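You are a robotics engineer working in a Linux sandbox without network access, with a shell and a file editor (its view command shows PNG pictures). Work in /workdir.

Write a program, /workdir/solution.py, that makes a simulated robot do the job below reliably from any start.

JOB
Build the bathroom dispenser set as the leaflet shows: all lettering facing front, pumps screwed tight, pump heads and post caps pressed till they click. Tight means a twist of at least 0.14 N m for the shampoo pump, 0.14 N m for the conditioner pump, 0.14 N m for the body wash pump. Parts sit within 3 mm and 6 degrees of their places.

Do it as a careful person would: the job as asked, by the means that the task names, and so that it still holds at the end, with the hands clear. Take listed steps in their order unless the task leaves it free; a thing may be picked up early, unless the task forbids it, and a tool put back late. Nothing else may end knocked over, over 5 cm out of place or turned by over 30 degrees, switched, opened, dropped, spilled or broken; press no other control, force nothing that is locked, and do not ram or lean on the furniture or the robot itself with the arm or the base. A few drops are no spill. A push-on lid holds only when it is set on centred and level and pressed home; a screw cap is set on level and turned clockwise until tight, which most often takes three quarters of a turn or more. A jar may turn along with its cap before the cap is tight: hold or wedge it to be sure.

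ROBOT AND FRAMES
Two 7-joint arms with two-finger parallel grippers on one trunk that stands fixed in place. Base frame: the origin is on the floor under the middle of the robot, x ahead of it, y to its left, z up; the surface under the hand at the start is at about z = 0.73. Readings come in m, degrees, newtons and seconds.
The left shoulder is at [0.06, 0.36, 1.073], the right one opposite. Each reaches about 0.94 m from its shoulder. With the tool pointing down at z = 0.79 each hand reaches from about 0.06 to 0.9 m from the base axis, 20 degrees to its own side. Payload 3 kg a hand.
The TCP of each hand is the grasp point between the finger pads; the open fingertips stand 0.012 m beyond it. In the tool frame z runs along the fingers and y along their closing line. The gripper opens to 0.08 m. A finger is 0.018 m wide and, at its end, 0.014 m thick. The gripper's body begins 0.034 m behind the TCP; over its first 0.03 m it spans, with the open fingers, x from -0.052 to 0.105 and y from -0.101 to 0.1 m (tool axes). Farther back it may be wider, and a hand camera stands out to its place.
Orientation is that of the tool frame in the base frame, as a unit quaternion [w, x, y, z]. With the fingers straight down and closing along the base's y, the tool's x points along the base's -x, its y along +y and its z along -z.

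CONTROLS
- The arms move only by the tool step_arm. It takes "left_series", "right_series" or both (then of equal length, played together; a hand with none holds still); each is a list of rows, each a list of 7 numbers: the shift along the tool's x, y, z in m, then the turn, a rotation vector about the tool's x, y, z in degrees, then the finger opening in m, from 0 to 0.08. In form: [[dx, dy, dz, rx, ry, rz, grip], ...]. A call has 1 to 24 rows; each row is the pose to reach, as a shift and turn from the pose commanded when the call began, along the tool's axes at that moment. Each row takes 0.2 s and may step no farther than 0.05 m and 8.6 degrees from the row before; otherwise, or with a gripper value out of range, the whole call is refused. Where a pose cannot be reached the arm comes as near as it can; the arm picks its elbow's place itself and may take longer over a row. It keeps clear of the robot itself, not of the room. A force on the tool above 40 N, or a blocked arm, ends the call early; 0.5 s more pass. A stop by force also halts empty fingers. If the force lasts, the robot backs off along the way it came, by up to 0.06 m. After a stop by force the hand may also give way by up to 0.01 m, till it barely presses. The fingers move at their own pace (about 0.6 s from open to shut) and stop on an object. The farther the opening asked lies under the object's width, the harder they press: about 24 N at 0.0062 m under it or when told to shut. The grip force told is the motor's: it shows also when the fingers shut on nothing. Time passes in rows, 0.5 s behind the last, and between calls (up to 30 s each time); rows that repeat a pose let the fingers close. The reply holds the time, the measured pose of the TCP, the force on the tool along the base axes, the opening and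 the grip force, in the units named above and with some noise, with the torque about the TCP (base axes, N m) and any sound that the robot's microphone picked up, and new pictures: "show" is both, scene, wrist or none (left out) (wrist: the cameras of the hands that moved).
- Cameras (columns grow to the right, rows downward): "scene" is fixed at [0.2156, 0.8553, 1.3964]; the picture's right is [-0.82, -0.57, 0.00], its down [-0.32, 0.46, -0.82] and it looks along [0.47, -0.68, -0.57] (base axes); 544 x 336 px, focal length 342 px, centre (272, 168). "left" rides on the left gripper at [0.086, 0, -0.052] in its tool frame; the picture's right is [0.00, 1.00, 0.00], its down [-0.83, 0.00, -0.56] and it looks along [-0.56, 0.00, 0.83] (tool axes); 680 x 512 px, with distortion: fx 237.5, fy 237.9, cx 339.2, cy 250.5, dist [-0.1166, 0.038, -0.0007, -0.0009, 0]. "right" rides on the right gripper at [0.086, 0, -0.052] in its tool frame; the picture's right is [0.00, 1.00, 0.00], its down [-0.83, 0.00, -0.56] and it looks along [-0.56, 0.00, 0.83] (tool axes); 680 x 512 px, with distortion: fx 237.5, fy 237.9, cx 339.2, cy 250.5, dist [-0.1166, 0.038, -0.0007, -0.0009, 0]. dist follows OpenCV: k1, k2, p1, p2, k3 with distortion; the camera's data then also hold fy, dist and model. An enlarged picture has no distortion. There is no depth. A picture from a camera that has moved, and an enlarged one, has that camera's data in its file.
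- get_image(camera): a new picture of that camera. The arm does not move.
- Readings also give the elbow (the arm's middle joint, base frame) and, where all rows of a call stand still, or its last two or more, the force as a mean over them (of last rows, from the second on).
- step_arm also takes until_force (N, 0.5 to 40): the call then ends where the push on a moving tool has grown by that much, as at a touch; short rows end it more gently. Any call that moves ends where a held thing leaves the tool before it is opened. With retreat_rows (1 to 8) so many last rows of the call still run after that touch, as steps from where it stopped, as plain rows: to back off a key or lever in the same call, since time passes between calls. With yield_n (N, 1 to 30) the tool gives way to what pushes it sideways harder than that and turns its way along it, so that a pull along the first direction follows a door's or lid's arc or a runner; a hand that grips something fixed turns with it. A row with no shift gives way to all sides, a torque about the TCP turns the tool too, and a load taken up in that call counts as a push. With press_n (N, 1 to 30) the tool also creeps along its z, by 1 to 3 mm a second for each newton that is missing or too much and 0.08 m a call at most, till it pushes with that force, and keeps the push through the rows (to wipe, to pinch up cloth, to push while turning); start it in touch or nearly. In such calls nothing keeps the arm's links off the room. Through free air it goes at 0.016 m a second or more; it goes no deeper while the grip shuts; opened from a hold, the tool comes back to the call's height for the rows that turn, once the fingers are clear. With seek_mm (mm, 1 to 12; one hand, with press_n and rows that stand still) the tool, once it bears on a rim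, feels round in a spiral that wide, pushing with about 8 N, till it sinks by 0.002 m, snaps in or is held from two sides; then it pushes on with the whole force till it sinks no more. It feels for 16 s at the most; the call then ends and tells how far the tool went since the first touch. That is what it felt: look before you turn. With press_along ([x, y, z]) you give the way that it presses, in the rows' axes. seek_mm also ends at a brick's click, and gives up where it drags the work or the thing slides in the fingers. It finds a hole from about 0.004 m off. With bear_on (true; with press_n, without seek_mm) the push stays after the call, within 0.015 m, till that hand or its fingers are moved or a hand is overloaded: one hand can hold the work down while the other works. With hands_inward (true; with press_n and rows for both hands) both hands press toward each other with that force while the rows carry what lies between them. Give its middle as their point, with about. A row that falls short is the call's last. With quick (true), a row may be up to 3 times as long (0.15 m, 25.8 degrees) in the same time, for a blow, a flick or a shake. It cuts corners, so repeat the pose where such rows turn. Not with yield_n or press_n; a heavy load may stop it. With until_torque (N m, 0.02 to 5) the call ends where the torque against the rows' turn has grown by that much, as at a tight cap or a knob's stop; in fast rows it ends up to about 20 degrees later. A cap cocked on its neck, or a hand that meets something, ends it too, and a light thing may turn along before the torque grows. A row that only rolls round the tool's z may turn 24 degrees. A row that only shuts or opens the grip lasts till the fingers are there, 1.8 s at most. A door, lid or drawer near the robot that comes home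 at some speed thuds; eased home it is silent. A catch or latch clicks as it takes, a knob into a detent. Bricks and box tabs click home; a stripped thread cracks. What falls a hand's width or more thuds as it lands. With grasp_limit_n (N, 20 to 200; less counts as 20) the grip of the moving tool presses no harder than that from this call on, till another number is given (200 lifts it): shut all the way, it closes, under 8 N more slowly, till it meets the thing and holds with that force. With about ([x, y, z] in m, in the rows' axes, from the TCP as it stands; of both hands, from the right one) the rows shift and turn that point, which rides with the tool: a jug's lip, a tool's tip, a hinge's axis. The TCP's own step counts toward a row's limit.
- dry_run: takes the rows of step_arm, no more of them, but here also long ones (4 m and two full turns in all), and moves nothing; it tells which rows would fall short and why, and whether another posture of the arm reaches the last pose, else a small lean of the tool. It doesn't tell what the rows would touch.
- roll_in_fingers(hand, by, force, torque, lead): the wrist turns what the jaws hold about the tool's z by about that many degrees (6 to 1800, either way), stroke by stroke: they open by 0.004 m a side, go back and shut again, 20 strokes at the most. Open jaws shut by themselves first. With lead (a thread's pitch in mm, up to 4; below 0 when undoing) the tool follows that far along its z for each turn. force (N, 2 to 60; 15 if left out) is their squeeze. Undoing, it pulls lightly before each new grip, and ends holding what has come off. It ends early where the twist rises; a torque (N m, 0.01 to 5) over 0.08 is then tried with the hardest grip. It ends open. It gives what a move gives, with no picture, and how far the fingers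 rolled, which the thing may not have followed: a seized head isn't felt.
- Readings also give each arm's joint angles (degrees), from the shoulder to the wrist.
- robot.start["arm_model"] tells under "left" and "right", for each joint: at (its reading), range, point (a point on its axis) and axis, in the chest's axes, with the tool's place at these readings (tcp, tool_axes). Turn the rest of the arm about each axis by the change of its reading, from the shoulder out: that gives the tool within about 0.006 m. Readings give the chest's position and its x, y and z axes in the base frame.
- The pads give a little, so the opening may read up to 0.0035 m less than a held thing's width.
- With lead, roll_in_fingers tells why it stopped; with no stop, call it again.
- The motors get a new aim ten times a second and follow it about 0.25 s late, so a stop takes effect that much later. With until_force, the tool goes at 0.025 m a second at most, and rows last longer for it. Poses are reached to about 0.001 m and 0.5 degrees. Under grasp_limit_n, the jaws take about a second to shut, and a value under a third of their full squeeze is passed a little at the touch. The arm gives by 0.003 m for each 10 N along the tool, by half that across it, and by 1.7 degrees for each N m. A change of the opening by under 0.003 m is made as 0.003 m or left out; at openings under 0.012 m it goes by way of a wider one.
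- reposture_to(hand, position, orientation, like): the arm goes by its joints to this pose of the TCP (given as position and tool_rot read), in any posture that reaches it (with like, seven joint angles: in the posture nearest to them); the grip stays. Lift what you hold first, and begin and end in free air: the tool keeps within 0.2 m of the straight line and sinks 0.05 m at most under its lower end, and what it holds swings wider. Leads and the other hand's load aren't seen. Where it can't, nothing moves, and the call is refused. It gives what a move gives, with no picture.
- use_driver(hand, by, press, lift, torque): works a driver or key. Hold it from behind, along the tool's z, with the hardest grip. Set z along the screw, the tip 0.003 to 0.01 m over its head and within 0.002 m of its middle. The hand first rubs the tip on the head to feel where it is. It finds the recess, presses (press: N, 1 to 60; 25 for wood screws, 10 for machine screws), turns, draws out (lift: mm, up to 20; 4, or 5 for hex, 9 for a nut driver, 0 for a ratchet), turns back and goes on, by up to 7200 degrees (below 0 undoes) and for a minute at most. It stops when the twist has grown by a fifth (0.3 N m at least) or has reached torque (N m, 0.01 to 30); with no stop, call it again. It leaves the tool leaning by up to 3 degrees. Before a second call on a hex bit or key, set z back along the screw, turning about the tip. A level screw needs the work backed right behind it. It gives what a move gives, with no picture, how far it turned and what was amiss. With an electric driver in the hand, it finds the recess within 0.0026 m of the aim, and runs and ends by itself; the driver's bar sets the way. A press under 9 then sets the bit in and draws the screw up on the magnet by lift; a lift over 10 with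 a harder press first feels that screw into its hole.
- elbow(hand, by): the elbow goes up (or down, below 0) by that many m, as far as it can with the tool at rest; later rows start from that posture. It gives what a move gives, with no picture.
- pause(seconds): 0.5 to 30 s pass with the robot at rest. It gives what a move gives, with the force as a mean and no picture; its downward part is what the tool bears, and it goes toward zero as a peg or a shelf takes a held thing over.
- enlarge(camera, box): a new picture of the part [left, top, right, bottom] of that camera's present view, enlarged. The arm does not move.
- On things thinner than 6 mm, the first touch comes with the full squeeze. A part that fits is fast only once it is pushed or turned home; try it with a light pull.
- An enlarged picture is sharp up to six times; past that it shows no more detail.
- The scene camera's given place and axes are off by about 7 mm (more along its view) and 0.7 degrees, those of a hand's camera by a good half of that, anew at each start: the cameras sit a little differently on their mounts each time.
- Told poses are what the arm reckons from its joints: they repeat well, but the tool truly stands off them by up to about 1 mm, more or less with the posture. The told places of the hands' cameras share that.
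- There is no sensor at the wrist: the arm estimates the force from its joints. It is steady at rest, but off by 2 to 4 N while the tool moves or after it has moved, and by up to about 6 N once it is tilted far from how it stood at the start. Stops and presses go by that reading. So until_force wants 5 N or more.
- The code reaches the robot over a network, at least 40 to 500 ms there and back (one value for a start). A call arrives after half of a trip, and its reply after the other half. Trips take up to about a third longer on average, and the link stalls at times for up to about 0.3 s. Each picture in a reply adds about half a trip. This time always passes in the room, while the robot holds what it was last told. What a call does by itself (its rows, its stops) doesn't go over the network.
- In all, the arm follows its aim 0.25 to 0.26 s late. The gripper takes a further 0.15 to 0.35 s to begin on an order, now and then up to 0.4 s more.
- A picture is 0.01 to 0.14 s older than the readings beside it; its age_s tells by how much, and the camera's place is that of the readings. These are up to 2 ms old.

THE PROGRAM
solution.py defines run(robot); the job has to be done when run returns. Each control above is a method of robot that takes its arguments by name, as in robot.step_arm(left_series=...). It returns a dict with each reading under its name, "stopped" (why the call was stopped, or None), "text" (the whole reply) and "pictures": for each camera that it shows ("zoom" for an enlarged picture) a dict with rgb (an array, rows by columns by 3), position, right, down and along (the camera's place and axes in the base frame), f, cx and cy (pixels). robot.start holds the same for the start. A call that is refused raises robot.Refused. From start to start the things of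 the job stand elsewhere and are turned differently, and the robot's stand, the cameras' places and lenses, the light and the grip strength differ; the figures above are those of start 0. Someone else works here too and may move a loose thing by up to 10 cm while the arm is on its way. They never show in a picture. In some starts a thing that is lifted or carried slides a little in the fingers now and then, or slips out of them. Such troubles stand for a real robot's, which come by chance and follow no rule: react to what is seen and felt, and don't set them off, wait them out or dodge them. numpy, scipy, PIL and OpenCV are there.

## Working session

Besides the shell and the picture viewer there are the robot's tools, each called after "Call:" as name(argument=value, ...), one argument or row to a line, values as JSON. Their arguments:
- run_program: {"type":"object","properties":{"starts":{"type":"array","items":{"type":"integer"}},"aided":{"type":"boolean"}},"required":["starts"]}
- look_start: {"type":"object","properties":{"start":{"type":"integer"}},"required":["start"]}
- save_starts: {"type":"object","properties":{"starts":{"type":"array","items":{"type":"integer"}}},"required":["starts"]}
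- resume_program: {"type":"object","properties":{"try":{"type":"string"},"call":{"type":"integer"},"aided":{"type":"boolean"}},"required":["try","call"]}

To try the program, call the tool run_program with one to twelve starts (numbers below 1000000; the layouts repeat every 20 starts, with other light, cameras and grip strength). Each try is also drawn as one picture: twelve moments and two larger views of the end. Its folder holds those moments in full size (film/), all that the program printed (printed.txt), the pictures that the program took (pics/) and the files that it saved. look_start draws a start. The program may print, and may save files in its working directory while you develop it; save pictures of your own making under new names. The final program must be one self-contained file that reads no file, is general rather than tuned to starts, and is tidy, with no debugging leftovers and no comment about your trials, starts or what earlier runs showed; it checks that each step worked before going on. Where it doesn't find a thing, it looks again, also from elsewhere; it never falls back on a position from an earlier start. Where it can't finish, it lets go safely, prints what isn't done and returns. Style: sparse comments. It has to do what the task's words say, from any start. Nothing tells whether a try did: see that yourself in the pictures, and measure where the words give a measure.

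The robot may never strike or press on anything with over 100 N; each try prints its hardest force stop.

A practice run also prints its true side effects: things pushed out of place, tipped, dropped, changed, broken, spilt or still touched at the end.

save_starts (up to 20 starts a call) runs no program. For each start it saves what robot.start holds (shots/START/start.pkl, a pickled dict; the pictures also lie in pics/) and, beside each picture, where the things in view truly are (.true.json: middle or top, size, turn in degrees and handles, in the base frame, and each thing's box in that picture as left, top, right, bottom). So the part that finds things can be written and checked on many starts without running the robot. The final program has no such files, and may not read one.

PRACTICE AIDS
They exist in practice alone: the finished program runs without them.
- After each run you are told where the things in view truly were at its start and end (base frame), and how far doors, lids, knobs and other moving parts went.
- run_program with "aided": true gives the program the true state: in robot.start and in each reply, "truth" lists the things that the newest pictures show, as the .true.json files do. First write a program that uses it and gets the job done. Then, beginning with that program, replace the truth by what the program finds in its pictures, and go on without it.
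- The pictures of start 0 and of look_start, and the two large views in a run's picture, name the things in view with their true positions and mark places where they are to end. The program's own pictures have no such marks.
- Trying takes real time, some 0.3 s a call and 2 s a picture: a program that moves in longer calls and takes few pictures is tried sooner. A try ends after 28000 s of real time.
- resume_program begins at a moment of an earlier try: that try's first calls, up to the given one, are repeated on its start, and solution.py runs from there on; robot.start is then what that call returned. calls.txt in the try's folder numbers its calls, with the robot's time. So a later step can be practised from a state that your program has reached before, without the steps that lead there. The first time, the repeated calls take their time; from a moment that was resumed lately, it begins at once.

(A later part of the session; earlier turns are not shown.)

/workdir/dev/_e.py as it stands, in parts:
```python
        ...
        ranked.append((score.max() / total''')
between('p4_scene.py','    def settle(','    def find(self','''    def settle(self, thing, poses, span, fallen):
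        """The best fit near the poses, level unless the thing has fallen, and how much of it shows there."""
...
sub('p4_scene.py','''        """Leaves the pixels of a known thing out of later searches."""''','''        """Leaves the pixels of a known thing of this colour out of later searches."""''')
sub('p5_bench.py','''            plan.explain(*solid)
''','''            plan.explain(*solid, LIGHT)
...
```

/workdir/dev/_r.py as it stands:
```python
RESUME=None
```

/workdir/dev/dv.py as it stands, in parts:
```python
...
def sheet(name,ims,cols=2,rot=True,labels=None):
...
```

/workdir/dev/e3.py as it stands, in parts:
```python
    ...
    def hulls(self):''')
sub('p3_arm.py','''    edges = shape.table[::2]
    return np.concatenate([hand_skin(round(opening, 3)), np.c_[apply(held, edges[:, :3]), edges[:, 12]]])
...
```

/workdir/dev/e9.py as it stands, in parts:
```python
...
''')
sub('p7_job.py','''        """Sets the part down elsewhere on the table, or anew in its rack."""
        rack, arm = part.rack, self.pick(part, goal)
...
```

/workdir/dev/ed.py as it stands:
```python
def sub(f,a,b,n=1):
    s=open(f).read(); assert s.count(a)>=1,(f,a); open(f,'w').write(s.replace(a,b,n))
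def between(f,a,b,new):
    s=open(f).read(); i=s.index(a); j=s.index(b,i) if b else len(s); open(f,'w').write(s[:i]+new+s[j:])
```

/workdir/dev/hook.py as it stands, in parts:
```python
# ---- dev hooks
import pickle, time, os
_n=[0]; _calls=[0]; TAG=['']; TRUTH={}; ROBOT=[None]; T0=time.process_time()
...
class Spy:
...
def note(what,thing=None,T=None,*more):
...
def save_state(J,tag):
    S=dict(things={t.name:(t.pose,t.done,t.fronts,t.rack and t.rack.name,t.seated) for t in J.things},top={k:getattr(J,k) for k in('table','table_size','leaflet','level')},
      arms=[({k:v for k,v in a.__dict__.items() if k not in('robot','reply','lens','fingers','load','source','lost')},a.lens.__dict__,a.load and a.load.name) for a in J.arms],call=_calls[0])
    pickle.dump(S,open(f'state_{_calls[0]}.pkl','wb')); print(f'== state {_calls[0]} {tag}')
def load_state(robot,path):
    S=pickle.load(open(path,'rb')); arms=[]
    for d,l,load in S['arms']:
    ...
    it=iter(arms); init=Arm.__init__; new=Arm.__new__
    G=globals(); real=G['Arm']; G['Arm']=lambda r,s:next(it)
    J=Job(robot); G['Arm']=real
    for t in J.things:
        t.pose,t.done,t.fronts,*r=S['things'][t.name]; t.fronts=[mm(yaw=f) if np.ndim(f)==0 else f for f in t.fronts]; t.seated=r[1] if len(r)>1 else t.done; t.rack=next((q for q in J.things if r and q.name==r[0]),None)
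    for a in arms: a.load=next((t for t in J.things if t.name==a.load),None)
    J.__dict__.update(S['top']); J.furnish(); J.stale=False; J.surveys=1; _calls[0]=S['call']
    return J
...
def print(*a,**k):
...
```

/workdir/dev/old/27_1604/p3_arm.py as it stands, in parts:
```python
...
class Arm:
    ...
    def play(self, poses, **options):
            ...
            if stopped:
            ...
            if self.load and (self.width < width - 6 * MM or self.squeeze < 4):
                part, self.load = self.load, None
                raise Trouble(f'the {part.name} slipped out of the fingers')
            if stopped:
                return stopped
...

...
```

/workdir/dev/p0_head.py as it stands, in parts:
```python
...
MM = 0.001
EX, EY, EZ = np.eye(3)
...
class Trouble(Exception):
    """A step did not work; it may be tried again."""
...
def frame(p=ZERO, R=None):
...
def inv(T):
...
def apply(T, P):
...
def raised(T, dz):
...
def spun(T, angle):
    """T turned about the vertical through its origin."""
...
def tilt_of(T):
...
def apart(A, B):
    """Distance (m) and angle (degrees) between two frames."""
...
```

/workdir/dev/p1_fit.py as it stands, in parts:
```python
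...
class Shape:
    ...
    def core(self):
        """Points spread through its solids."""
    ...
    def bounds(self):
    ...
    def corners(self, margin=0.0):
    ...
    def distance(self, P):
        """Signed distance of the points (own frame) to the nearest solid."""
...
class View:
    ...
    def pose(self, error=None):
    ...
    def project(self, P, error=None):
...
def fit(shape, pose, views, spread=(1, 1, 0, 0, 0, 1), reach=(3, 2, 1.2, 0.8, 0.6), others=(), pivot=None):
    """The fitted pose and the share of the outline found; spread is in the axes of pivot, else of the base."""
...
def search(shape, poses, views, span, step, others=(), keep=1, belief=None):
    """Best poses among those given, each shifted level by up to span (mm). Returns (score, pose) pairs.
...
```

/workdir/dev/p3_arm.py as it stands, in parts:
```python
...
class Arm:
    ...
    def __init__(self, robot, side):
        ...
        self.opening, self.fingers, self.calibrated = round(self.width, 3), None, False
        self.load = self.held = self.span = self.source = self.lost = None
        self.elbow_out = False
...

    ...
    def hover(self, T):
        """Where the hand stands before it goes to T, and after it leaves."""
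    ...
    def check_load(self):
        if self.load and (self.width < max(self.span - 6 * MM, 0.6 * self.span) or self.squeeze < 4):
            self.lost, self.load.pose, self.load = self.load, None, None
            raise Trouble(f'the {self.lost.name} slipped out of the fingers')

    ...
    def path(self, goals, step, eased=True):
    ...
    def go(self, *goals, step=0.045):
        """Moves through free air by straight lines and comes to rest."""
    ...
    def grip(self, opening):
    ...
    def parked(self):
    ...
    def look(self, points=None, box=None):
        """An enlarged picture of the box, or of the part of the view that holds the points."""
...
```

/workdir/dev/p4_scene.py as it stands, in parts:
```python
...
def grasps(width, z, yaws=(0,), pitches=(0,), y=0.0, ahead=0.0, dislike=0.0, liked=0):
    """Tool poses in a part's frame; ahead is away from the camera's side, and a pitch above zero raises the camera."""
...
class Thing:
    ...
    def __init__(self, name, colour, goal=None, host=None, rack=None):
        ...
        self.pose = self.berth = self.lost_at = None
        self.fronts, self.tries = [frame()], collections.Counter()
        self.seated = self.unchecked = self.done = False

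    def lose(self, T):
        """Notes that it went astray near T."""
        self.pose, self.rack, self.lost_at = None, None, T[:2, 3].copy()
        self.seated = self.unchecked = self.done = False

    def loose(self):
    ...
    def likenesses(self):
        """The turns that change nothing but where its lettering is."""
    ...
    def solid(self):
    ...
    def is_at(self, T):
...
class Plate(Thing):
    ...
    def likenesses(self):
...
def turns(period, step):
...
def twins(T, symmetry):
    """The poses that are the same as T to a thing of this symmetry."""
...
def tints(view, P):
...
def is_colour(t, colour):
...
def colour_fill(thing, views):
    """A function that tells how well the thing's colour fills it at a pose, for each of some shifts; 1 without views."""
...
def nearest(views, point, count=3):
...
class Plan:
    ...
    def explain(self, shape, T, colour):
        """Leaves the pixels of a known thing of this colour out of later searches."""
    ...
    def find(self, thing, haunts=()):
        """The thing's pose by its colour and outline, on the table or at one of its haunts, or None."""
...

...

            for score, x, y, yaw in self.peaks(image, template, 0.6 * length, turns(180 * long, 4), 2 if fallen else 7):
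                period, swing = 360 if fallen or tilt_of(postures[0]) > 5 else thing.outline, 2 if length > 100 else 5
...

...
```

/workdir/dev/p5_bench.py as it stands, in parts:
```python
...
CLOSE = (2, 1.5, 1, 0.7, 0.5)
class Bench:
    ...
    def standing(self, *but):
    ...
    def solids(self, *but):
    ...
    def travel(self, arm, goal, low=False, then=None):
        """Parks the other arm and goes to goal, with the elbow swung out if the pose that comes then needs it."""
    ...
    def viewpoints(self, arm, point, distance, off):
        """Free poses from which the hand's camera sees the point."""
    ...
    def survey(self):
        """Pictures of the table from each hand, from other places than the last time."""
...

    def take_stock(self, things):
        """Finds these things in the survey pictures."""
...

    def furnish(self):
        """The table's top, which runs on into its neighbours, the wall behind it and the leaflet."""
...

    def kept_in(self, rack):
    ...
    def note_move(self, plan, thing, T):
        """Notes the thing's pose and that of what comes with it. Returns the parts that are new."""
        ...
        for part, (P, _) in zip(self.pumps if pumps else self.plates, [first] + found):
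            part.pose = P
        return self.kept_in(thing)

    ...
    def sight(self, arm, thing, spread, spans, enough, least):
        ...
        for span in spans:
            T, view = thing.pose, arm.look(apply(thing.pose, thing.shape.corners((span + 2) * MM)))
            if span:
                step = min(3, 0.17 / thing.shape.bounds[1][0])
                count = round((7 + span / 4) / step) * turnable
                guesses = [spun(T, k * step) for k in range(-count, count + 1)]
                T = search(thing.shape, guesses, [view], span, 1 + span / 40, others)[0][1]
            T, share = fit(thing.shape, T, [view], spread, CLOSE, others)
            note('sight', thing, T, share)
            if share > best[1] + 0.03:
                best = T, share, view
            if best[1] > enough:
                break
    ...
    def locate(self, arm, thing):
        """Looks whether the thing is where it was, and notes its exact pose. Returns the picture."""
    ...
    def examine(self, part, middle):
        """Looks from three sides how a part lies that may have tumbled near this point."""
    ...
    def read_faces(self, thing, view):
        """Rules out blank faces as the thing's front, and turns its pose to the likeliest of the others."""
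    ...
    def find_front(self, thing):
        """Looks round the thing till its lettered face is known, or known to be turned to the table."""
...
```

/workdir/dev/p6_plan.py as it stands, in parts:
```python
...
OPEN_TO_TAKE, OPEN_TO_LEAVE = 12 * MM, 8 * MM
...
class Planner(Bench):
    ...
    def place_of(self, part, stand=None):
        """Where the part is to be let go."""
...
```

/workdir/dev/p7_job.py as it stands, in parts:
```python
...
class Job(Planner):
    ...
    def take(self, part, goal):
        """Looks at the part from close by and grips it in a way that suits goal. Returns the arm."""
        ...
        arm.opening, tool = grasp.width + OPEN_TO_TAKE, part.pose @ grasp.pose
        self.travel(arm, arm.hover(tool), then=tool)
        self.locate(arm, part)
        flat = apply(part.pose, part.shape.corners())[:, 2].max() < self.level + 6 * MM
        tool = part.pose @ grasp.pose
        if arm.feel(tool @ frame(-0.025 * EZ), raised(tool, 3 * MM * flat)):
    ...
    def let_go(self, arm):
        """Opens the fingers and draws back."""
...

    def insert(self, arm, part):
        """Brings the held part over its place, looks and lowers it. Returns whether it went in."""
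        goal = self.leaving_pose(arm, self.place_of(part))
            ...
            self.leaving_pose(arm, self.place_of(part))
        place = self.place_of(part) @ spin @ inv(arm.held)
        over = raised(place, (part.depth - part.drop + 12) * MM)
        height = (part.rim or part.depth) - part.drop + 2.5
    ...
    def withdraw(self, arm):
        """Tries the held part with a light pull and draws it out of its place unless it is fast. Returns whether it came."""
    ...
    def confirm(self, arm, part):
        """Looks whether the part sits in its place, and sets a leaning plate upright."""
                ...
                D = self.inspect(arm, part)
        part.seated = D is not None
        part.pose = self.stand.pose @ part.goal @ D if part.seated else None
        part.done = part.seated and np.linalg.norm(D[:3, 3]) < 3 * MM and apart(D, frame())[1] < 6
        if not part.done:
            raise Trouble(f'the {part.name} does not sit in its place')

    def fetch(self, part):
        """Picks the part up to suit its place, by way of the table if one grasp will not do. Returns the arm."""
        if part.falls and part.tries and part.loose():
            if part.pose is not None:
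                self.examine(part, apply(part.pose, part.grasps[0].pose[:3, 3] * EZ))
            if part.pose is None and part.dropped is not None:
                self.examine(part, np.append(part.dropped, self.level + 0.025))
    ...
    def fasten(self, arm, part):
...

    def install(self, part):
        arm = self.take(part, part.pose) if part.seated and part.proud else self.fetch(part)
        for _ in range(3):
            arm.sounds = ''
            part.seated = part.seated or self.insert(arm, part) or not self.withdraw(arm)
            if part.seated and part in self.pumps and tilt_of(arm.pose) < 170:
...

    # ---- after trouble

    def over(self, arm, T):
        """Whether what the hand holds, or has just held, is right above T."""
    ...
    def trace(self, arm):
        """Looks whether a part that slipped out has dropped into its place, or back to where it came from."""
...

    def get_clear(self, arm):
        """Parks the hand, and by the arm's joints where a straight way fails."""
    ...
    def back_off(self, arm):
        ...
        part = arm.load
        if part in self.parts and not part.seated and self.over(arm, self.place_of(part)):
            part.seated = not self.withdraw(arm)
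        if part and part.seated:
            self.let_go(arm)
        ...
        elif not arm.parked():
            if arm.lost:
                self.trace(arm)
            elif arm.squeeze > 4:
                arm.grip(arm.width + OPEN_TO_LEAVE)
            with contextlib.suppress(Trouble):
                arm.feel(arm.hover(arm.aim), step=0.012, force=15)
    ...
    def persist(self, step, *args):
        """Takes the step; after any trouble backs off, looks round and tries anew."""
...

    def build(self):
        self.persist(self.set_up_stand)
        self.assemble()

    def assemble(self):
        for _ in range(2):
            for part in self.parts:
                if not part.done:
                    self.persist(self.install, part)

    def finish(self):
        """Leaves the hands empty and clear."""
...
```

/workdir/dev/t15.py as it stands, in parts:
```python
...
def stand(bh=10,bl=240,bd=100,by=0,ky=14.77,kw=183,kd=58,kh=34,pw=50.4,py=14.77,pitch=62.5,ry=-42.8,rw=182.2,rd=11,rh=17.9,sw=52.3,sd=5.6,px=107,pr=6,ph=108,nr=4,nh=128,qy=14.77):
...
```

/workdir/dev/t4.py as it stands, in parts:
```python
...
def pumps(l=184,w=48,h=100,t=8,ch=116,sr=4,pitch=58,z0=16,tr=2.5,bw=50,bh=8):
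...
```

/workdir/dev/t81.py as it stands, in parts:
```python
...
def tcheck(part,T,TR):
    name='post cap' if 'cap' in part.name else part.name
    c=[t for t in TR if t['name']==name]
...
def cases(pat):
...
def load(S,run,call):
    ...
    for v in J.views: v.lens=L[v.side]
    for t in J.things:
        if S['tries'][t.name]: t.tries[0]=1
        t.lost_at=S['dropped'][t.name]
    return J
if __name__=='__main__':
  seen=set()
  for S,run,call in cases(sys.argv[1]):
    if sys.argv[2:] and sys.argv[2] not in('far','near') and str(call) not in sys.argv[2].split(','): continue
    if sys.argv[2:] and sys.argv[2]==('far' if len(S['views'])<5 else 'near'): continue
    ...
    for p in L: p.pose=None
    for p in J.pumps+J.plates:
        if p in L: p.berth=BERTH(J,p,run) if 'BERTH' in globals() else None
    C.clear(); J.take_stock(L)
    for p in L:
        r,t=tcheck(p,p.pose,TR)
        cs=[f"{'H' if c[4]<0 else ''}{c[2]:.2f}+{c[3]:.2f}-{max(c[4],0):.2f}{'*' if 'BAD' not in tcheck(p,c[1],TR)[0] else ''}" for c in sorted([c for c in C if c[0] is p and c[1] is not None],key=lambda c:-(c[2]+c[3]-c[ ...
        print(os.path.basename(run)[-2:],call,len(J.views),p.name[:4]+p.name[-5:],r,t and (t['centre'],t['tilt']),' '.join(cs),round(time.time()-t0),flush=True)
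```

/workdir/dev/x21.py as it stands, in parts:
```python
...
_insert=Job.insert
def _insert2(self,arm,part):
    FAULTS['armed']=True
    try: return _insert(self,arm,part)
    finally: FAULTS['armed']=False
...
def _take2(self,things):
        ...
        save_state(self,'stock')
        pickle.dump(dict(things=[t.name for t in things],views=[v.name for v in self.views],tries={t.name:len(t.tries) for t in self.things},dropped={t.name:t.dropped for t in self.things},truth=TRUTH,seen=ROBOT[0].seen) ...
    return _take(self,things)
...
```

```bash
cd /workdir/dev; python3 - <<'E'
from ed import *
sub('p4_scene.py',"turns(180 * long, 4), 2 if fallen else 7)","turns(180 * long, 4), 3 if fallen else 7)")
# --- bench
between('p5_bench.py',"    def take_stock(self","    def furnish(self",'''    def haunts(self, thing):
        """The places off the table where a part that went astray may be: in its place or where it was kept."""
        if thing.lost_at is None or thing.goal is None:
            return []
        places = [(raised(self.stand.pose @ thing.goal, thing.proud * MM), None, True)]
        if thing.berth:
            rack, slot = thing.berth
            places.append((rack.pose @ slot, rack, False))
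        return places

    def take_stock(self, things):
        """Finds these things in the survey pictures."""
        plan, moved = self.plan(things), []
        for thing in things:
            haunts = self.haunts(thing)
            T = plan.find(thing, [P for P, _, _ in haunts])
            if T is not None and not thing.is_at(T):
                note('found', thing, T)
                moved += [thing, *self.note_move(plan, thing, T)]
            for P, rack, seated in haunts:
                if thing.is_at(P):
                    thing.rack, thing.seated, thing.unchecked = rack, seated, seated and not thing.proud
            for item in (thing, *self.kept_in(thing)):
                if item.pose is not None:
                    plan.explain(*item.solid(), item.colour)
        for thing in moved:
            if thing.face:
                thing.fronts = thing.likenesses()
                for view in self.views:
                    self.read_faces(thing, view)

''')
sub('p5_bench.py',"            part.pose = P\n        return self.kept_in","            part.pose, part.berth = P, (thing, inv(T) @ P)\n        return self.kept_in")
sub('p5_bench.py',"""                T = search(thing.shape, guesses, [view], span, 1 + span / 40, others)[0][1]
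            T, share = fit(thing.shape, T, [view], spread, CLOSE, others)
            note('sight', thing, T, share)
            if share > best[1] + 0.03:
                best = T, share, view
""","""                starts.append(search(thing.shape, guesses, [view], span, 1 + span / 40, others)[0][1])
            T, share = max((fit(thing.shape, P, [view], spread, CLOSE, others) for P in starts), key=lambda pair: pair[1])
            note('sight', thing, T, share)
            if share > best[1] + 0.03:
                best = T, share, view
""")
sub('p5_bench.py',"            T, view = thing.pose, arm.look(apply(thing.pose, thing.shape.corners((span + 2) * MM)))\n","            starts, view = [thing.pose], arm.look(apply(thing.pose, thing.shape.corners((span + 2) * MM)))\n")
sub('p5_bench.py',"guesses = [spun(T, k * step)","guesses = [spun(thing.pose, k * step)")
# --- arm
sub('p3_arm.py',"""            self.lost, self.load.pose, self.load = self.load, None, None
            raise Trouble(f'the {self.lost.name} slipped out of the fingers')""","""            part, self.load = self.load, None
            part.lose(self.pose @ self.held)
            raise Trouble(f'the {part.name} slipped out of the fingers')""")
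sub('p3_arm.py',"self.span = self.source = self.lost = None","self.span = self.source = None")
# --- job
between('p7_job.py',"    def over(self","    def get_clear(self","")
sub('p7_job.py',"""        if part in self.parts and not part.seated and self.over(arm, self.place_of(part)):
            part.seated = not self.withdraw(arm)
""","""        if part in self.parts and not part.seated:
            if np.linalg.norm((arm.pose @ arm.held - self.place_of(part))[:2, 3]) < 0.008:
                part.seated = not self.withdraw(arm)
""")
sub('p7_job.py',"""            if arm.lost:
                self.trace(arm)
            elif arm.squeeze > 4:
                arm.grip(arm.width + OPEN_TO_LEAVE)
""","""            if arm.squeeze > 4:
                arm.grip(arm.width + OPEN_TO_LEAVE)
""")
E
grep -n 'dropped\|\.lost\b\|\.source' p*.py hook.py
```

```text
p3_arm.py:73:        self.load = self.held = self.span = self.source = None
p7_job.py:58:        arm.source = part.pose, part.rack, part.seated
p7_job.py:310:            if part.pose is None and part.dropped is not None:
p7_job.py:311:                self.examine(part, np.append(part.dropped, self.level + 0.025))
p7_job.py:368:        part, (pose, rack, seated) = arm.load, arm.source
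hook.py:60:        a=Arm.__new__(Arm); a.__dict__.update(d); a.robot=robot; a.lens=Lens(l['mount']); a.lens.__dict__.update(l); a.fingers=True; a.calibrated=True; a.source=a.lost=None; a.elbow_out=d.get('elbow_out',False); a.home=mm(430,a.sign*540,1090)@DOWN; a.sounds=''; a.span=a.width; a.load=load; arms.append(a)
```

```bash
cd /workdir/dev; python3 - <<'E'
from ed import *
sub('p4_scene.py',"""        self.fronts, self.tries = [frame()], collections.Counter()
        self.seated = self.unchecked = self.done = False
""","""        self.fronts, self.tries, self.misses = [frame()], collections.Counter(), 0
        self.seated = self.unchecked = self.done = False
""")
sub('p4_scene.py',"self.pose, self.rack, self.lost_at = None, None, T[:2, 3].copy()","self.pose, self.rack, self.lost_at, self.misses = None, None, T[:2, 3].copy(), 0")
sub('p5_bench.py',"places = [(raised(self.stand.pose @ thing.goal, thing.proud * MM), None, True)]","places = [(raised(self.stand.pose @ thing.goal, up * MM), None, True) for up in {0.0, thing.proud}]")
sub('p5_bench.py',"""        for _ in range(3):
            self.survey()
""","""        for part in self.standing():
            if part.misses > 1:
                part.lose(part.pose)
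        for _ in range(3):
            self.survey()
""")
sub('p7_job.py',"""        self.travel(arm, arm.hover(tool), then=tool)
        self.locate(arm, part)
""","""        self.travel(arm, arm.hover(tool), then=tool)
        part.misses += 1
        self.locate(arm, part)
""")
sub('p7_job.py',"""        arm.source = part.pose, part.rack, part.seated
""","""        arm.source, part.lost_at, part.misses = (part.pose, part.rack, part.seated), None, 0
""")
sub('p7_job.py',"""            if part.pose is None and part.dropped is not None:
                self.examine(part, np.append(part.dropped, self.level + 0.025))
        if part.pose is None:
            raise Trouble(f'the {part.name} was not found')
""","")
sub('p7_job.py',"""        if part.falls and part.tries and part.loose():
            if part.pose is not None:
                self.examine(part, apply(part.pose, part.grasps[0].pose[:3, 3] * EZ))
""","")
sub('p7_job.py',"    def fetch(self, part):",'''    def seek(self, part):
        """Looks closely at a small part that may have tumbled: where the survey has it, else where it went astray."""
        if part.falls and part.tries and part.loose():
            if part.pose is not None:
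                self.examine(part, apply(part.pose, part.grasps[0].pose[:3, 3] * EZ))
            if part.pose is None and part.lost_at is not None:
                self.examine(part, np.append(part.lost_at, self.level + 0.025))
        if part.pose is None:
            raise Trouble(f'the {part.name} was not found')

    def fetch(self, part):''')
sub('p7_job.py','''    def insert(self, arm, part):
        """Brings the held part over its place, looks and lowers it. Returns whether it went in."""''','''    def insert(self, arm, part, twist):
        """Brings the held part over its place, looks and lowers it with its ends turned by twist (mm).
        Returns whether it went in."""''')
sub('p7_job.py',"""        place = self.place_of(part) @ spin @ inv(arm.held)
""","""        spin = spun(spin, 0.0 if part.proud else np.degrees(twist * MM / part.shape.bounds[1][0]))
        place = self.place_of(part) @ spin @ inv(arm.held)
""")
sub('p7_job.py',"""        part.seated = D is not None
        part.pose = self.stand.pose @ part.goal @ D if part.seated else None
        part.done = part.seated and np.linalg.norm(D[:3, 3]) < 3 * MM and apart(D, frame())[1] < 6
        if not part.done:
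""","""        if D is None:
            part.lose(self.place_of(part))
        else:
            part.pose, part.unchecked = self.stand.pose @ part.goal @ D, False
            part.done = np.linalg.norm(D[:3, 3]) < 3 * MM and apart(D, frame())[1] < 6
        if not part.done:
""")
between('p7_job.py',"    def install(self","    # ---- after trouble",'''    def put_in(self, part):
        """Brings the part to its place, fastens it and lets go. Returns the arm."""
        arm = self.take(part, part.pose) if part.seated and part.proud else self.fetch(part)
        for twist in (0, 1, -1):
            arm.sounds = ''
            part.seated = part.seated or self.insert(arm, part, twist) or not self.withdraw(arm)
            if part.seated and part in self.pumps and tilt_of(arm.pose) < 170:
                self.let_go(arm)
                arm = self.take(part, part.pose)
            if part.seated and self.fasten(arm, part):
                part.unchecked = True
                self.let_go(arm)
                return arm
            part.seated = part.seated and not self.withdraw(arm)
        raise Trouble(f'the {part.name} did not go in')

    def install(self, part):
        """Puts the part in, unless it is in already and only has to be checked."""
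        self.seek(part)
        place = self.place_of(part)
        if part.unchecked:
            self.find_front(part)
            part.unchecked = any(apart(part.pose, T)[1] < 30 for T in twins(place, part.symmetry))
        if part.unchecked:
            arm = max(self.arms, key=lambda arm: min(8, len(self.viewpoints(arm, place[:3, 3], 0.24, 15))) - arm.parked())
        else:
            arm = self.put_in(part)
        self.confirm(arm, part)

''')
between('p7_job.py',"    def build(self","    def finish(self",'''    def build(self):
        self.persist(self.set_up_stand)
        for part in self.parts:
            self.persist(self.install, part)
        for plate in self.plates[::2]:
            plate.unchecked = True
            self.persist(self.install, plate)

''')
sub('hook.py',"top={k:getattr(J,k)","extra={t.name:(t.lost_at,t.unchecked,t.berth and t.berth[1],len(t.tries)) for t in J.things},top={k:getattr(J,k)")
sub('hook.py',"    for a in arms: a.load=next(","""    for t in J.things:
        if 'extra' in S:
            t.lost_at,t.unchecked,b,n=S['extra'][t.name]; t.berth=b is not None and (J.pump_rack if t in J.pumps else J.plate_rack,b)
            if n and not t.done: t.tries[0]=1
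        elif t in J.pumps+J.plates:
            S0=pickle.load(open(min(glob.glob(os.path.dirname(path)+'/state_*.pkl'),key=lambda f:int(f.split('_')[-1][:-4])),'rb'))['things']; r=J.pump_rack if t in J.pumps else J.plate_rack
            if S0[t.name][0] is not None: t.berth=(r,inv(S0[r.name][0])@S0[t.name][0])
    for a in arms: a.load=next(""")
sub('hook.py',"import pickle, time, os","import pickle, time, os, glob")
sub('x21.py',"def _insert2(self,arm,part):","def _insert2(self,arm,part,twist):")
sub('x21.py',"_insert(self,arm,part)","_insert(self,arm,part,twist)")
sub('x21.py',"t.dropped for","t.lost_at for")
sub('t81.py',"""    for p in J.pumps+J.plates:
        if p in L: p.berth=BERTH(J,p,run) if 'BERTH' in globals() else None
""","")
sub('t81.py',"-(c[2]+c[3]-c[4])","-(c[2]+c[3]-c[4]+(c[4]<0)*9)")
E
cat > x10.py <<'E'
def rest(J):
    for part in J.parts:
        if not part.done: J.persist(J.install,part)
    for plate in J.plates[::2]:
        plate.unchecked=True; J.persist(J.install,plate)
def run(robot):
    robot=Spy(robot)
    J=robot.job=load_state(robot,RESUME) if RESUME else Job(robot)
    try: rest(J) if RESUME else J.build()
    except (Trouble,robot.Refused) as t: print('GAVE UP',t); save_state(J,'gave up')
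    J.finish()
    print('NOT PLACED',[p.name for p in J.parts if not p.done])
E
(timeout 570 python3 t81.py 048 far > /tmp/a.txt 2>&1 &) ; timeout 570 python3 t81.py 048 near | cut -c1-150 | grep -v 'H0.50+0.0[0-9]-0.00 [^H]*\* '; sleep 30; echo; cut -c1-150 /tmp/a.txt
```

```text
61 445 3 body head 0.9 t90/90 y-2 ([0.375, -0.239, 0.739], 90) 0.63+0.76-0.03* 0.63+0.55-0.03 0.63+0.35-0.03* 0.41+0.47-0.00 6
61 544 3 shamplate 0.6 t0/0 y0 ([0.396, 0.173, 0.744], 0) H0.50+0.28-0.00 0.64+0.92-0.00* 4
61 715 3 shamplate 1.0 t0/0 y-1 ([0.397, 0.173, 0.744], 0) H0.50+0.54-0.00 0.73+0.87-0.00* 4
61 857 3 bodyplate 0.7 t90/90 y0 ([0.579, 0.389, 0.732], 90) 0.77+0.91-0.00* 0.82+0.42-0.00 4
62 211 3 leftt cap 0.9 t0/0 y84 ([0.501, -0.211, 0.739], 0) 0.78+0.87-0.00* 0.78+0.66-0.03 0.78+0.65-0.03 3
62 257 3 leftt cap 0.9 t0/0 y52 ([0.537, -0.117, 0.739], 0) 0.81+0.89-0.00* 1
62 557 3 shamplate 1.1 t89/90 y0 ([0.516, 0.43, 0.744], 90) H0.50+0.51-0.00 0.89+0.95-0.20* 0.96+0.68-0.15 0.65+0.60-0.00 15
62 649 3 bodyplate 0.8 t90/90 y-0 ([0.519, 0.131, 0.732], 90) 0.90+0.90-0.00* 0.91+0.46-0.00 5
62 731 3 bodyplate 0.6 t0/0 y0 ([0.474, 0.174, 0.744], 0) 0.76+0.84-0.00* 3
62 807 3 condplate NONE ([0.489, 0.351, 0.756], 0)  3
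62 818 3 condplate NONE ([0.489, 0.351, 0.756], 0) H0.50+0.01-0.00 0.48+0.61-0.15 9
62 872 3 condplate NONE ([0.489, 0.351, 0.756], 0)  2
63 1022 3 bodyplate 0.7 t0/0 y-0 ([0.638, 0.101, 0.744], 0) 0.65+0.80-0.00* 4
65 391 3 sham head 1.6 t180/180 y1 ([0.577, -0.135, 0.74], 180) 0.84+0.86-0.03* 0.84+0.70-0.03 0.84+0.65-0.03 0.70+0.55-0.00 5
65 428 3 sham head 1.0 t180/180 y0 ([0.577, -0.135, 0.74], 180) 0.79+0.90-0.03* 0.79+0.71-0.03 0.79+0.67-0.03 0.70+0.57-0.00 5
65 465 3 sham head 1.3 t180/180 y1 ([0.577, -0.135, 0.74], 180) 0.84+0.85-0.03* 0.84+0.70-0.03 0.84+0.67-0.03 0.68+0.50-0.00 5
65 505 3 sham head 0.9 t180/180 y-1 ([0.577, -0.135, 0.74], 180) 0.75+0.77-0.03* 0.75+0.69-0.03 0.75+0.65-0.03 0.69+0.57-0.00 0.65+0.52-0.03 11
65 638 3 shamplate 1.0 t0/0 y-0 ([0.438, 0.275, 0.744], 0) H0.50+0.49-0.00 0.68+0.90-0.00* 4
65 785 3 bodyplate 1.1 t90/90 y0 ([0.421, -0.211, 0.732], 90) 0.60+0.87-0.00* 0.61+0.36-0.00 4
65 881 3 condplate 1.6 t90/90 y-0 ([0.392, 0.194, 0.744], 90) H0.50+0.35-0.00 0.81+0.88-0.20* 0.91+0.67-0.15 0.78+0.37-0.00 15
67 401 3 body pump NONE ([0.781, -0.339, 0.806], 0) H0.50+0.18-0.00* 1
67 484 3 body pump NONE ([0.781, -0.339, 0.806], 0) H0.50+0.16-0.00* 1
67 567 3 body pump NONE ([0.781, -0.339, 0.806], 0) H0.50+0.19-0.00* 1
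67 650 3 body pump NONE ([0.781, -0.339, 0.806], 0) H0.50+0.14-0.00* 1
67 874 3 shamplate 0.6 t0/0 y-0 ([0.748, 0.184, 0.744], 0) 0.78+0.91-0.00* 3

61 432 10 body head 0.8 t90/90 y-0 ([0.375, -0.239, 0.739], 90) H0.50+0.34-0.00 H0.50+0.32-0.00 0.60+0.50-0.03* 0.60+0.47-0.03 0.60+0.39-0.03* 10
61 534 10 shamplate 0.5 t0/0 y1 ([0.396, 0.173, 0.744], 0) H0.50+0.57-0.00 H0.50+0.00-0.00 0.48+0.72-0.00* 0.47+0.71-0.15 12
61 705 10 shamplate 1.0 t0/0 y1 ([0.397, 0.173, 0.744], 0) H0.50+0.56-0.00 H0.50+0.00-0.00 0.55+0.74-0.00* 0.65+0.62-0.15 12
61 796 10 bodyplate 1.1 t0/0 y-0 ([0.451, 0.286, 0.744], 0) H0.50+0.00-0.00 H0.50+0.00-0.00 0.69+0.81-0.00* 6
61 846 10 bodyplate 0.8 t90/90 y0 ([0.579, 0.389, 0.732], 90) H0.50+0.01-0.00 H0.50+0.00-0.00 0.83+0.81-0.00* 0.81+0.51-0.00 7
61 956 10 condplate 0.7 t0/0 y1 ([0.405, 0.093, 0.744], 0) H0.50+0.00-0.00 H0.50+0.00-0.00 0.66+0.81-0.00* 6
62 202 10 leftt cap 1.2 t0/0 y57 ([0.501, -0.211, 0.739], 0) 0.57+0.83-0.00* 0.57+0.74-0.03 0.57+0.46-0.03 4
62 548 10 shamplate BAD 4.1 t75/90 y0 ([0.516, 0.43, 0.744], 90) H0.50+0.49-0.00 H0.50+0.00-0.00 0.88+0.81-0.20 0.98+0.65-0.15 0.77+0.52-0.00 16
62 640 10 bodyplate 0.7 t90/90 y-0 ([0.519, 0.131, 0.732], 90) H0.50+0.01-0.00 H0.50+0.00-0.00 0.98+0.82-0.00* 0.98+0.34-0.00 0.45+0.17-0.00 7
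62 722 10 bodyplate 0.7 t180/0 y0 ([0.474, 0.174, 0.744], 0) H0.50+0.00-0.00 H0.50+0.00-0.00 0.81+0.78-0.00* 7
62 795 10 condplate BAD 412.3 t28/0 y-80 ([0.489, 0.351, 0.756], 0) H0.50+0.26-0.00 H0.50+0.00-0.00 0.37+0.79-0.15 0.34+0.65-0.15 0.34+0.64-0.15 23
63 414 10 cond head NONE ([0.474, -0.174, 0.01], 180) H0.50+0.18-0.00 H0.50+0.17-0.00 2
63 805 10 shamplate 0.5 t90/90 y-2 ([0.661, -0.025, 0.732], 90) H0.50+0.17-0.00 H0.50+0.00-0.00 0.49+0.65-0.00* 0.52+0.23-0.00 0.40+0.32-0.15 18
63 967 10 bodyplate 0.6 t1/0 y-0 ([0.638, 0.101, 0.744], 0) H0.50+0.00-0.00 H0.50+0.00-0.00 0.89+0.84-0.15* 0.72+0.83-0.00* 12
63 1108 10 condplate BAD 15.9 t0/90 y-7 ([0.555, 0.11, 0.732], 90) H0.50+0.00-0.00 H0.50+0.00-0.00 0.91+0.40-0.00 0.57+0.62-0.00* 7
65 380 10 sham head 1.2 t180/180 y-0 ([0.577, -0.135, 0.74], 180) H0.50+0.12-0.00 H0.50+0.12-0.00 0.92+0.72-0.03* 0.92+0.59-0.03 0.92+0.58-0.03 8
65 629 10 shamplate 0.7 t0/0 y0 ([0.438, 0.275, 0.744], 0) H0.50+0.37-0.00 H0.50+0.00-0.00 0.42+0.77-0.00* 0.55+0.79-0.15 0.73+0.58-0.15 16
65 717 10 bodyplate 1.4 t90/90 y-0 ([0.498, 0.002, 0.732], 90) H0.50+0.01-0.00 H0.50+0.00-0.00 0.95+0.62-0.00* 0.96+0.67-0.20* 1.00+0.37-0.00 11
```

```bash
cd /workdir/dev; python3 - <<'E'
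from ed import *
between('p1_fit.py',"    def core(self)","    @functools.cached_property\n    def bounds",'''    def core(self):
        """Points spread evenly through its solids."""
        P = self.bounds[0] + self.bounds[1] * np.random.default_rng(0).uniform(-1, 1, (2000, 3))
        return P[self.distance(P) < -MM][:60]

''')
E
cat > t82.py <<'E'
# haunt statistics: occupied and empty, from the far surveys
from t81 import *
R=collections.defaultdict(list); seen=set()
for S,run,call in cases(sys.argv[1]):
    if len(S['views'])<5: continue
    J=load(S,run,call); TR=[t for k,t in S['truth'].items() if k]
    key=(run,sum(p.done for p in J.parts))
    if key in seen: continue
    seen.add(key)
    for p in J.parts:
        p.tries[0]=1; p.lost_at=np.zeros(2); known=J.fixtures[1:]+[t.solid() for t in J.standing(p) if t.host is not p]
        if any(t.host is p and t.seated for t in J.parts) or p in J.bottles and J.bar.seated or p is J.bar and J.caps[0].seated: continue
        for P,rack,seated in J.haunts(p):
            name='post cap' if 'cap' in p.name else p.name
            m=apply(P,np.array([0,-.0119,.0102]) if name.endswith('head') else p.shape.bounds[0])
            d=min([np.linalg.norm(m-t['centre']) for t in TR if t['name']==name]+[1])
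            if .004<d<.02: continue
            vs=nearest(J.views,apply(P,p.shape.bounds[0]),3); bel=colour_fill(p,vs)
            T=search(p.shape,[P],vs,2,2,known,1,bel)[0][1]; T,sh=fit(p.shape,T,vs,reach=(3,2,1.5),others=known)
            R[p.name.replace('left ','').replace('right ',''),'rack' if rack else 'place',d<.01].append((sh,bel(T)[0]))
for k in sorted(R):
    a=np.array(R[k]); f=np.min if k[2] else np.max
    print(k,len(a),'share %.2f (%.2f) fill %.2f (%.2f) both %.2f'%(f(a[:,0]),np.median(a[:,0]),f(a[:,1]),np.median(a[:,1]),f(a[:,0]*a[:,1])))
E
python3 t82.py 048
```

```text
('body wash name plate', 'place', np.False_) 15 share 0.56 (0.39) fill 0.00 (0.00) both 0.00
('body wash name plate', 'place', np.True_) 4 share 0.71 (0.92) fill 1.00 (1.00) both 0.71
('body wash name plate', 'rack', np.False_) 9 share 0.65 (0.38) fill 0.04 (0.02) both 0.02
('body wash name plate', 'rack', np.True_) 10 share 0.66 (0.88) fill 0.44 (0.48) both 0.31
('body wash pump', 'place', np.False_) 8 share 0.30 (0.29) fill 1.00 (0.99) both 0.30
('body wash pump', 'place', np.True_) 3 share 0.69 (0.79) fill 0.81 (1.00) both 0.64
('body wash pump', 'rack', np.False_) 3 share 0.15 (0.15) fill 0.04 (0.03) both 0.01
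('body wash pump', 'rack', np.True_) 4 share 0.71 (0.82) fill 0.30 (0.35) both 0.24
('body wash pump head', 'place', np.False_) 14 share 0.34 (0.26) fill 1.00 (0.60) both 0.34
('body wash pump head', 'place', np.True_) 12 share 0.52 (0.72) fill 0.63 (0.84) both 0.45
('conditioner name plate', 'place', np.False_) 19 share 0.63 (0.43) fill 0.01 (0.00) both 0.00
('conditioner name plate', 'rack', np.False_) 2 share 0.60 (0.38) fill 0.00 (0.00) both 0.00
('conditioner name plate', 'rack', np.True_) 14 share 0.65 (0.76) fill 0.12 (0.24) both 0.10
('conditioner pump', 'place', np.False_) 2 share 0.30 (0.27) fill 0.01 (0.01) both 0.00
('conditioner pump', 'place', np.True_) 6 share 0.70 (0.92) fill 1.00 (1.00) both 0.70
('conditioner pump', 'rack', np.False_) 6 share 0.16 (0.16) fill 0.01 (0.00) both 0.00
('conditioner pump', 'rack', np.True_) 1 share 0.88 (0.88) fill 1.00 (1.00) both 0.88
('conditioner pump head', 'place', np.False_) 14 share 0.41 (0.37) fill 0.63 (0.48) both 0.24
('conditioner pump head', 'place', np.True_) 12 share 0.54 (0.81) fill 1.00 (1.00) both 0.54
('lock bar', 'place', np.True_) 1 share 0.90 (0.90) fill 1.00 (1.00) both 0.90
('post cap', 'place', np.False_) 4 share 0.27 (0.22) fill 0.70 (0.59) both 0.19
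('post cap', 'place', np.True_) 72 share 0.68 (0.82) fill 0.90 (1.00) both 0.68
('shampoo name plate', 'place', np.False_) 10 share 0.66 (0.52) fill 0.03 (0.00) both 0.02
('shampoo name plate', 'place', np.True_) 9 share 0.62 (0.74) fill 1.00 (1.00) both 0.62
('shampoo name plate', 'rack', np.False_) 13 share 0.57 (0.38) fill 1.00 (0.86) both 0.57
('shampoo name plate', 'rack', np.True_) 5 share 0.58 (0.63) fill 1.00 (1.00) both 0.58
('shampoo pump', 'place', np.False_) 2 share 0.21 (0.21) fill 0.00 (0.00) both 0.00
('shampoo pump', 'place', np.True_) 5 share 0.69 (0.91) fill 1.00 (1.00) both 0.69
('shampoo pump', 'rack', np.False_) 5 share 0.21 (0.19) fill 1.00 (1.00) both 0.21
('shampoo pump', 'rack', np.True_) 1 share 0.78 (0.78) fill 1.00 (1.00) both 0.78
('shampoo pump head', 'place', np.False_) 12 share 0.35 (0.26) fill 0.43 (0.20) both 0.14
('shampoo pump head', 'place', np.True_) 13 share 0.71 (0.77) fill 1.00 (1.00) both 0.71
```

```bash
cd /workdir/dev; cat > t83.py <<'E'
from t81 import *
np.set_printoptions(precision=2,suppress=True,linewidth=200)
ims=[]
for S,run,call in cases('048'):
    if (run[-2:],call) not in(('61',432),('65',380),('63',414)): continue
    J=load(S,run,call)
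    for p in J.plates+J.pumps[2:]:
        P=p.berth[0].pose@p.berth[1] if p in J.plates else None
        if P is None: continue
        for v in nearest(J.views,apply(P,p.shape.bounds[0]),3):
            Q=apply(P,p.shape.core); t=tints(v,Q); print(run[-2:],p.name[:4],np.percentile(t,25,0),np.median(t,0),np.percentile(t,75,0),is_colour(t,p.colour).mean().round(2))
            c=v.project(Q).mean(0).astype(int); im=v.rgb.copy()
            x0,y0=np.clip(c-40,0,v.size-80); ims.append(cv2.resize(im[y0:y0+80,x0:x0+80],None,fx=2,fy=2,interpolation=cv2.INTER_CUBIC))
sheet('a',ims,9)
E
python3 t83.py
```

```text
61 sham [ 0.41 -0.44 -0.71] [ 0.42 -0.39 -0.57] [ 0.44 -0.29 -0.43] 1.0
61 sham [ 0.44 -0.52 -0.83] [ 0.47 -0.48 -0.69] [ 0.56 -0.44 -0.62] 1.0
61 sham [ 0.47 -0.44 -0.52] [ 0.5  -0.4  -0.48] [ 0.52 -0.35 -0.4 ] 0.87
61 cond [ 0.03 -0.45 -0.6 ] [ 0.12 -0.42 -0.46] [ 0.19 -0.34 -0.26] 0.2
61 cond [ 0.04 -0.48 -0.71] [ 0.19 -0.45 -0.59] [ 0.23 -0.42 -0.32] 0.05
61 cond [ 0.03 -0.46 -0.75] [ 0.17 -0.43 -0.68] [ 0.24 -0.41 -0.48] 0.17
61 body [ 0.18 -0.29 -0.37] [ 0.24 -0.27 -0.26] [ 0.25 -0.17  0.4 ] 0.23
61 body [ 0.17 -0.27 -0.23] [ 0.2  -0.21  0.1 ] [ 0.24 -0.15  0.5 ] 0.33
61 body [ 0.16 -0.21  0.19] [ 0.18 -0.17  0.41] [ 0.2  -0.14  0.57] 0.45
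63 sham [ 0.52 -0.54 -1.06] [ 0.53 -0.5  -0.96] [ 0.55 -0.35 -0.63] 1.0
63 sham [ 0.42 -0.49 -0.86] [ 0.47 -0.45 -0.8 ] [ 0.52 -0.44 -0.67] 1.0
63 sham [ 0.42 -0.56 -0.94] [ 0.45 -0.51 -0.86] [ 0.58 -0.45 -0.77] 0.97
63 cond [-0.02 -0.48 -0.85] [ 0.13 -0.45 -0.72] [ 0.24 -0.33 -0.31] 0.33
63 cond [ 0.07 -0.46 -0.8 ] [ 0.22 -0.45 -0.69] [ 0.28 -0.41 -0.42] 0.0
63 cond [ 0.1  -0.49 -0.9 ] [ 0.24 -0.47 -0.83] [ 0.29 -0.43 -0.64] 0.0
63 body [ 0.17 -0.3  -0.36] [ 0.22 -0.22 -0.09] [ 0.28 -0.14  0.45] 0.35
63 body [ 0.2  -0.29 -0.51] [ 0.26 -0.27 -0.4 ] [ 0.28 -0.17  0.12] 0.17
63 body [ 0.19 -0.28 -0.42] [ 0.25 -0.25 -0.33] [ 0.27 -0.15  0.3 ] 0.23
65 sham [ 0.4  -0.47 -0.72] [ 0.46 -0.44 -0.66] [ 0.52 -0.41 -0.59] 1.0
65 sham [ 0.38 -0.31 -0.23] [ 0.39 -0.29 -0.17] [ 0.4  -0.26 -0.13] 0.15
65 sham [ 0.41 -0.41 -0.71] [ 0.42 -0.38 -0.62] [ 0.44 -0.28 -0.39] 0.85
65 cond [ 0.05 -0.3  -0.03] [ 0.07 -0.27  0.03] [ 0.09 -0.26  0.08] 0.15
65 cond [ 0.07 -0.45 -0.66] [ 0.17 -0.41 -0.58] [ 0.22 -0.39 -0.38] 0.0
65 cond [ 0.02 -0.45 -0.56] [ 0.11 -0.42 -0.45] [ 0.2  -0.33 -0.21] 0.27
65 body [ 0.17 -0.24 -0.16] [ 0.2  -0.19  0.15] [ 0.23 -0.15  0.43] 0.38
65 body [ 0.19 -0.27 -0.16] [ 0.23 -0.23 -0.05] [ 0.27 -0.17  0.36] 0.22
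65 body [ 0.17 -0.16  0.48] [ 0.17 -0.15  0.59] [ 0.18 -0.14  0.62] 0.7
```

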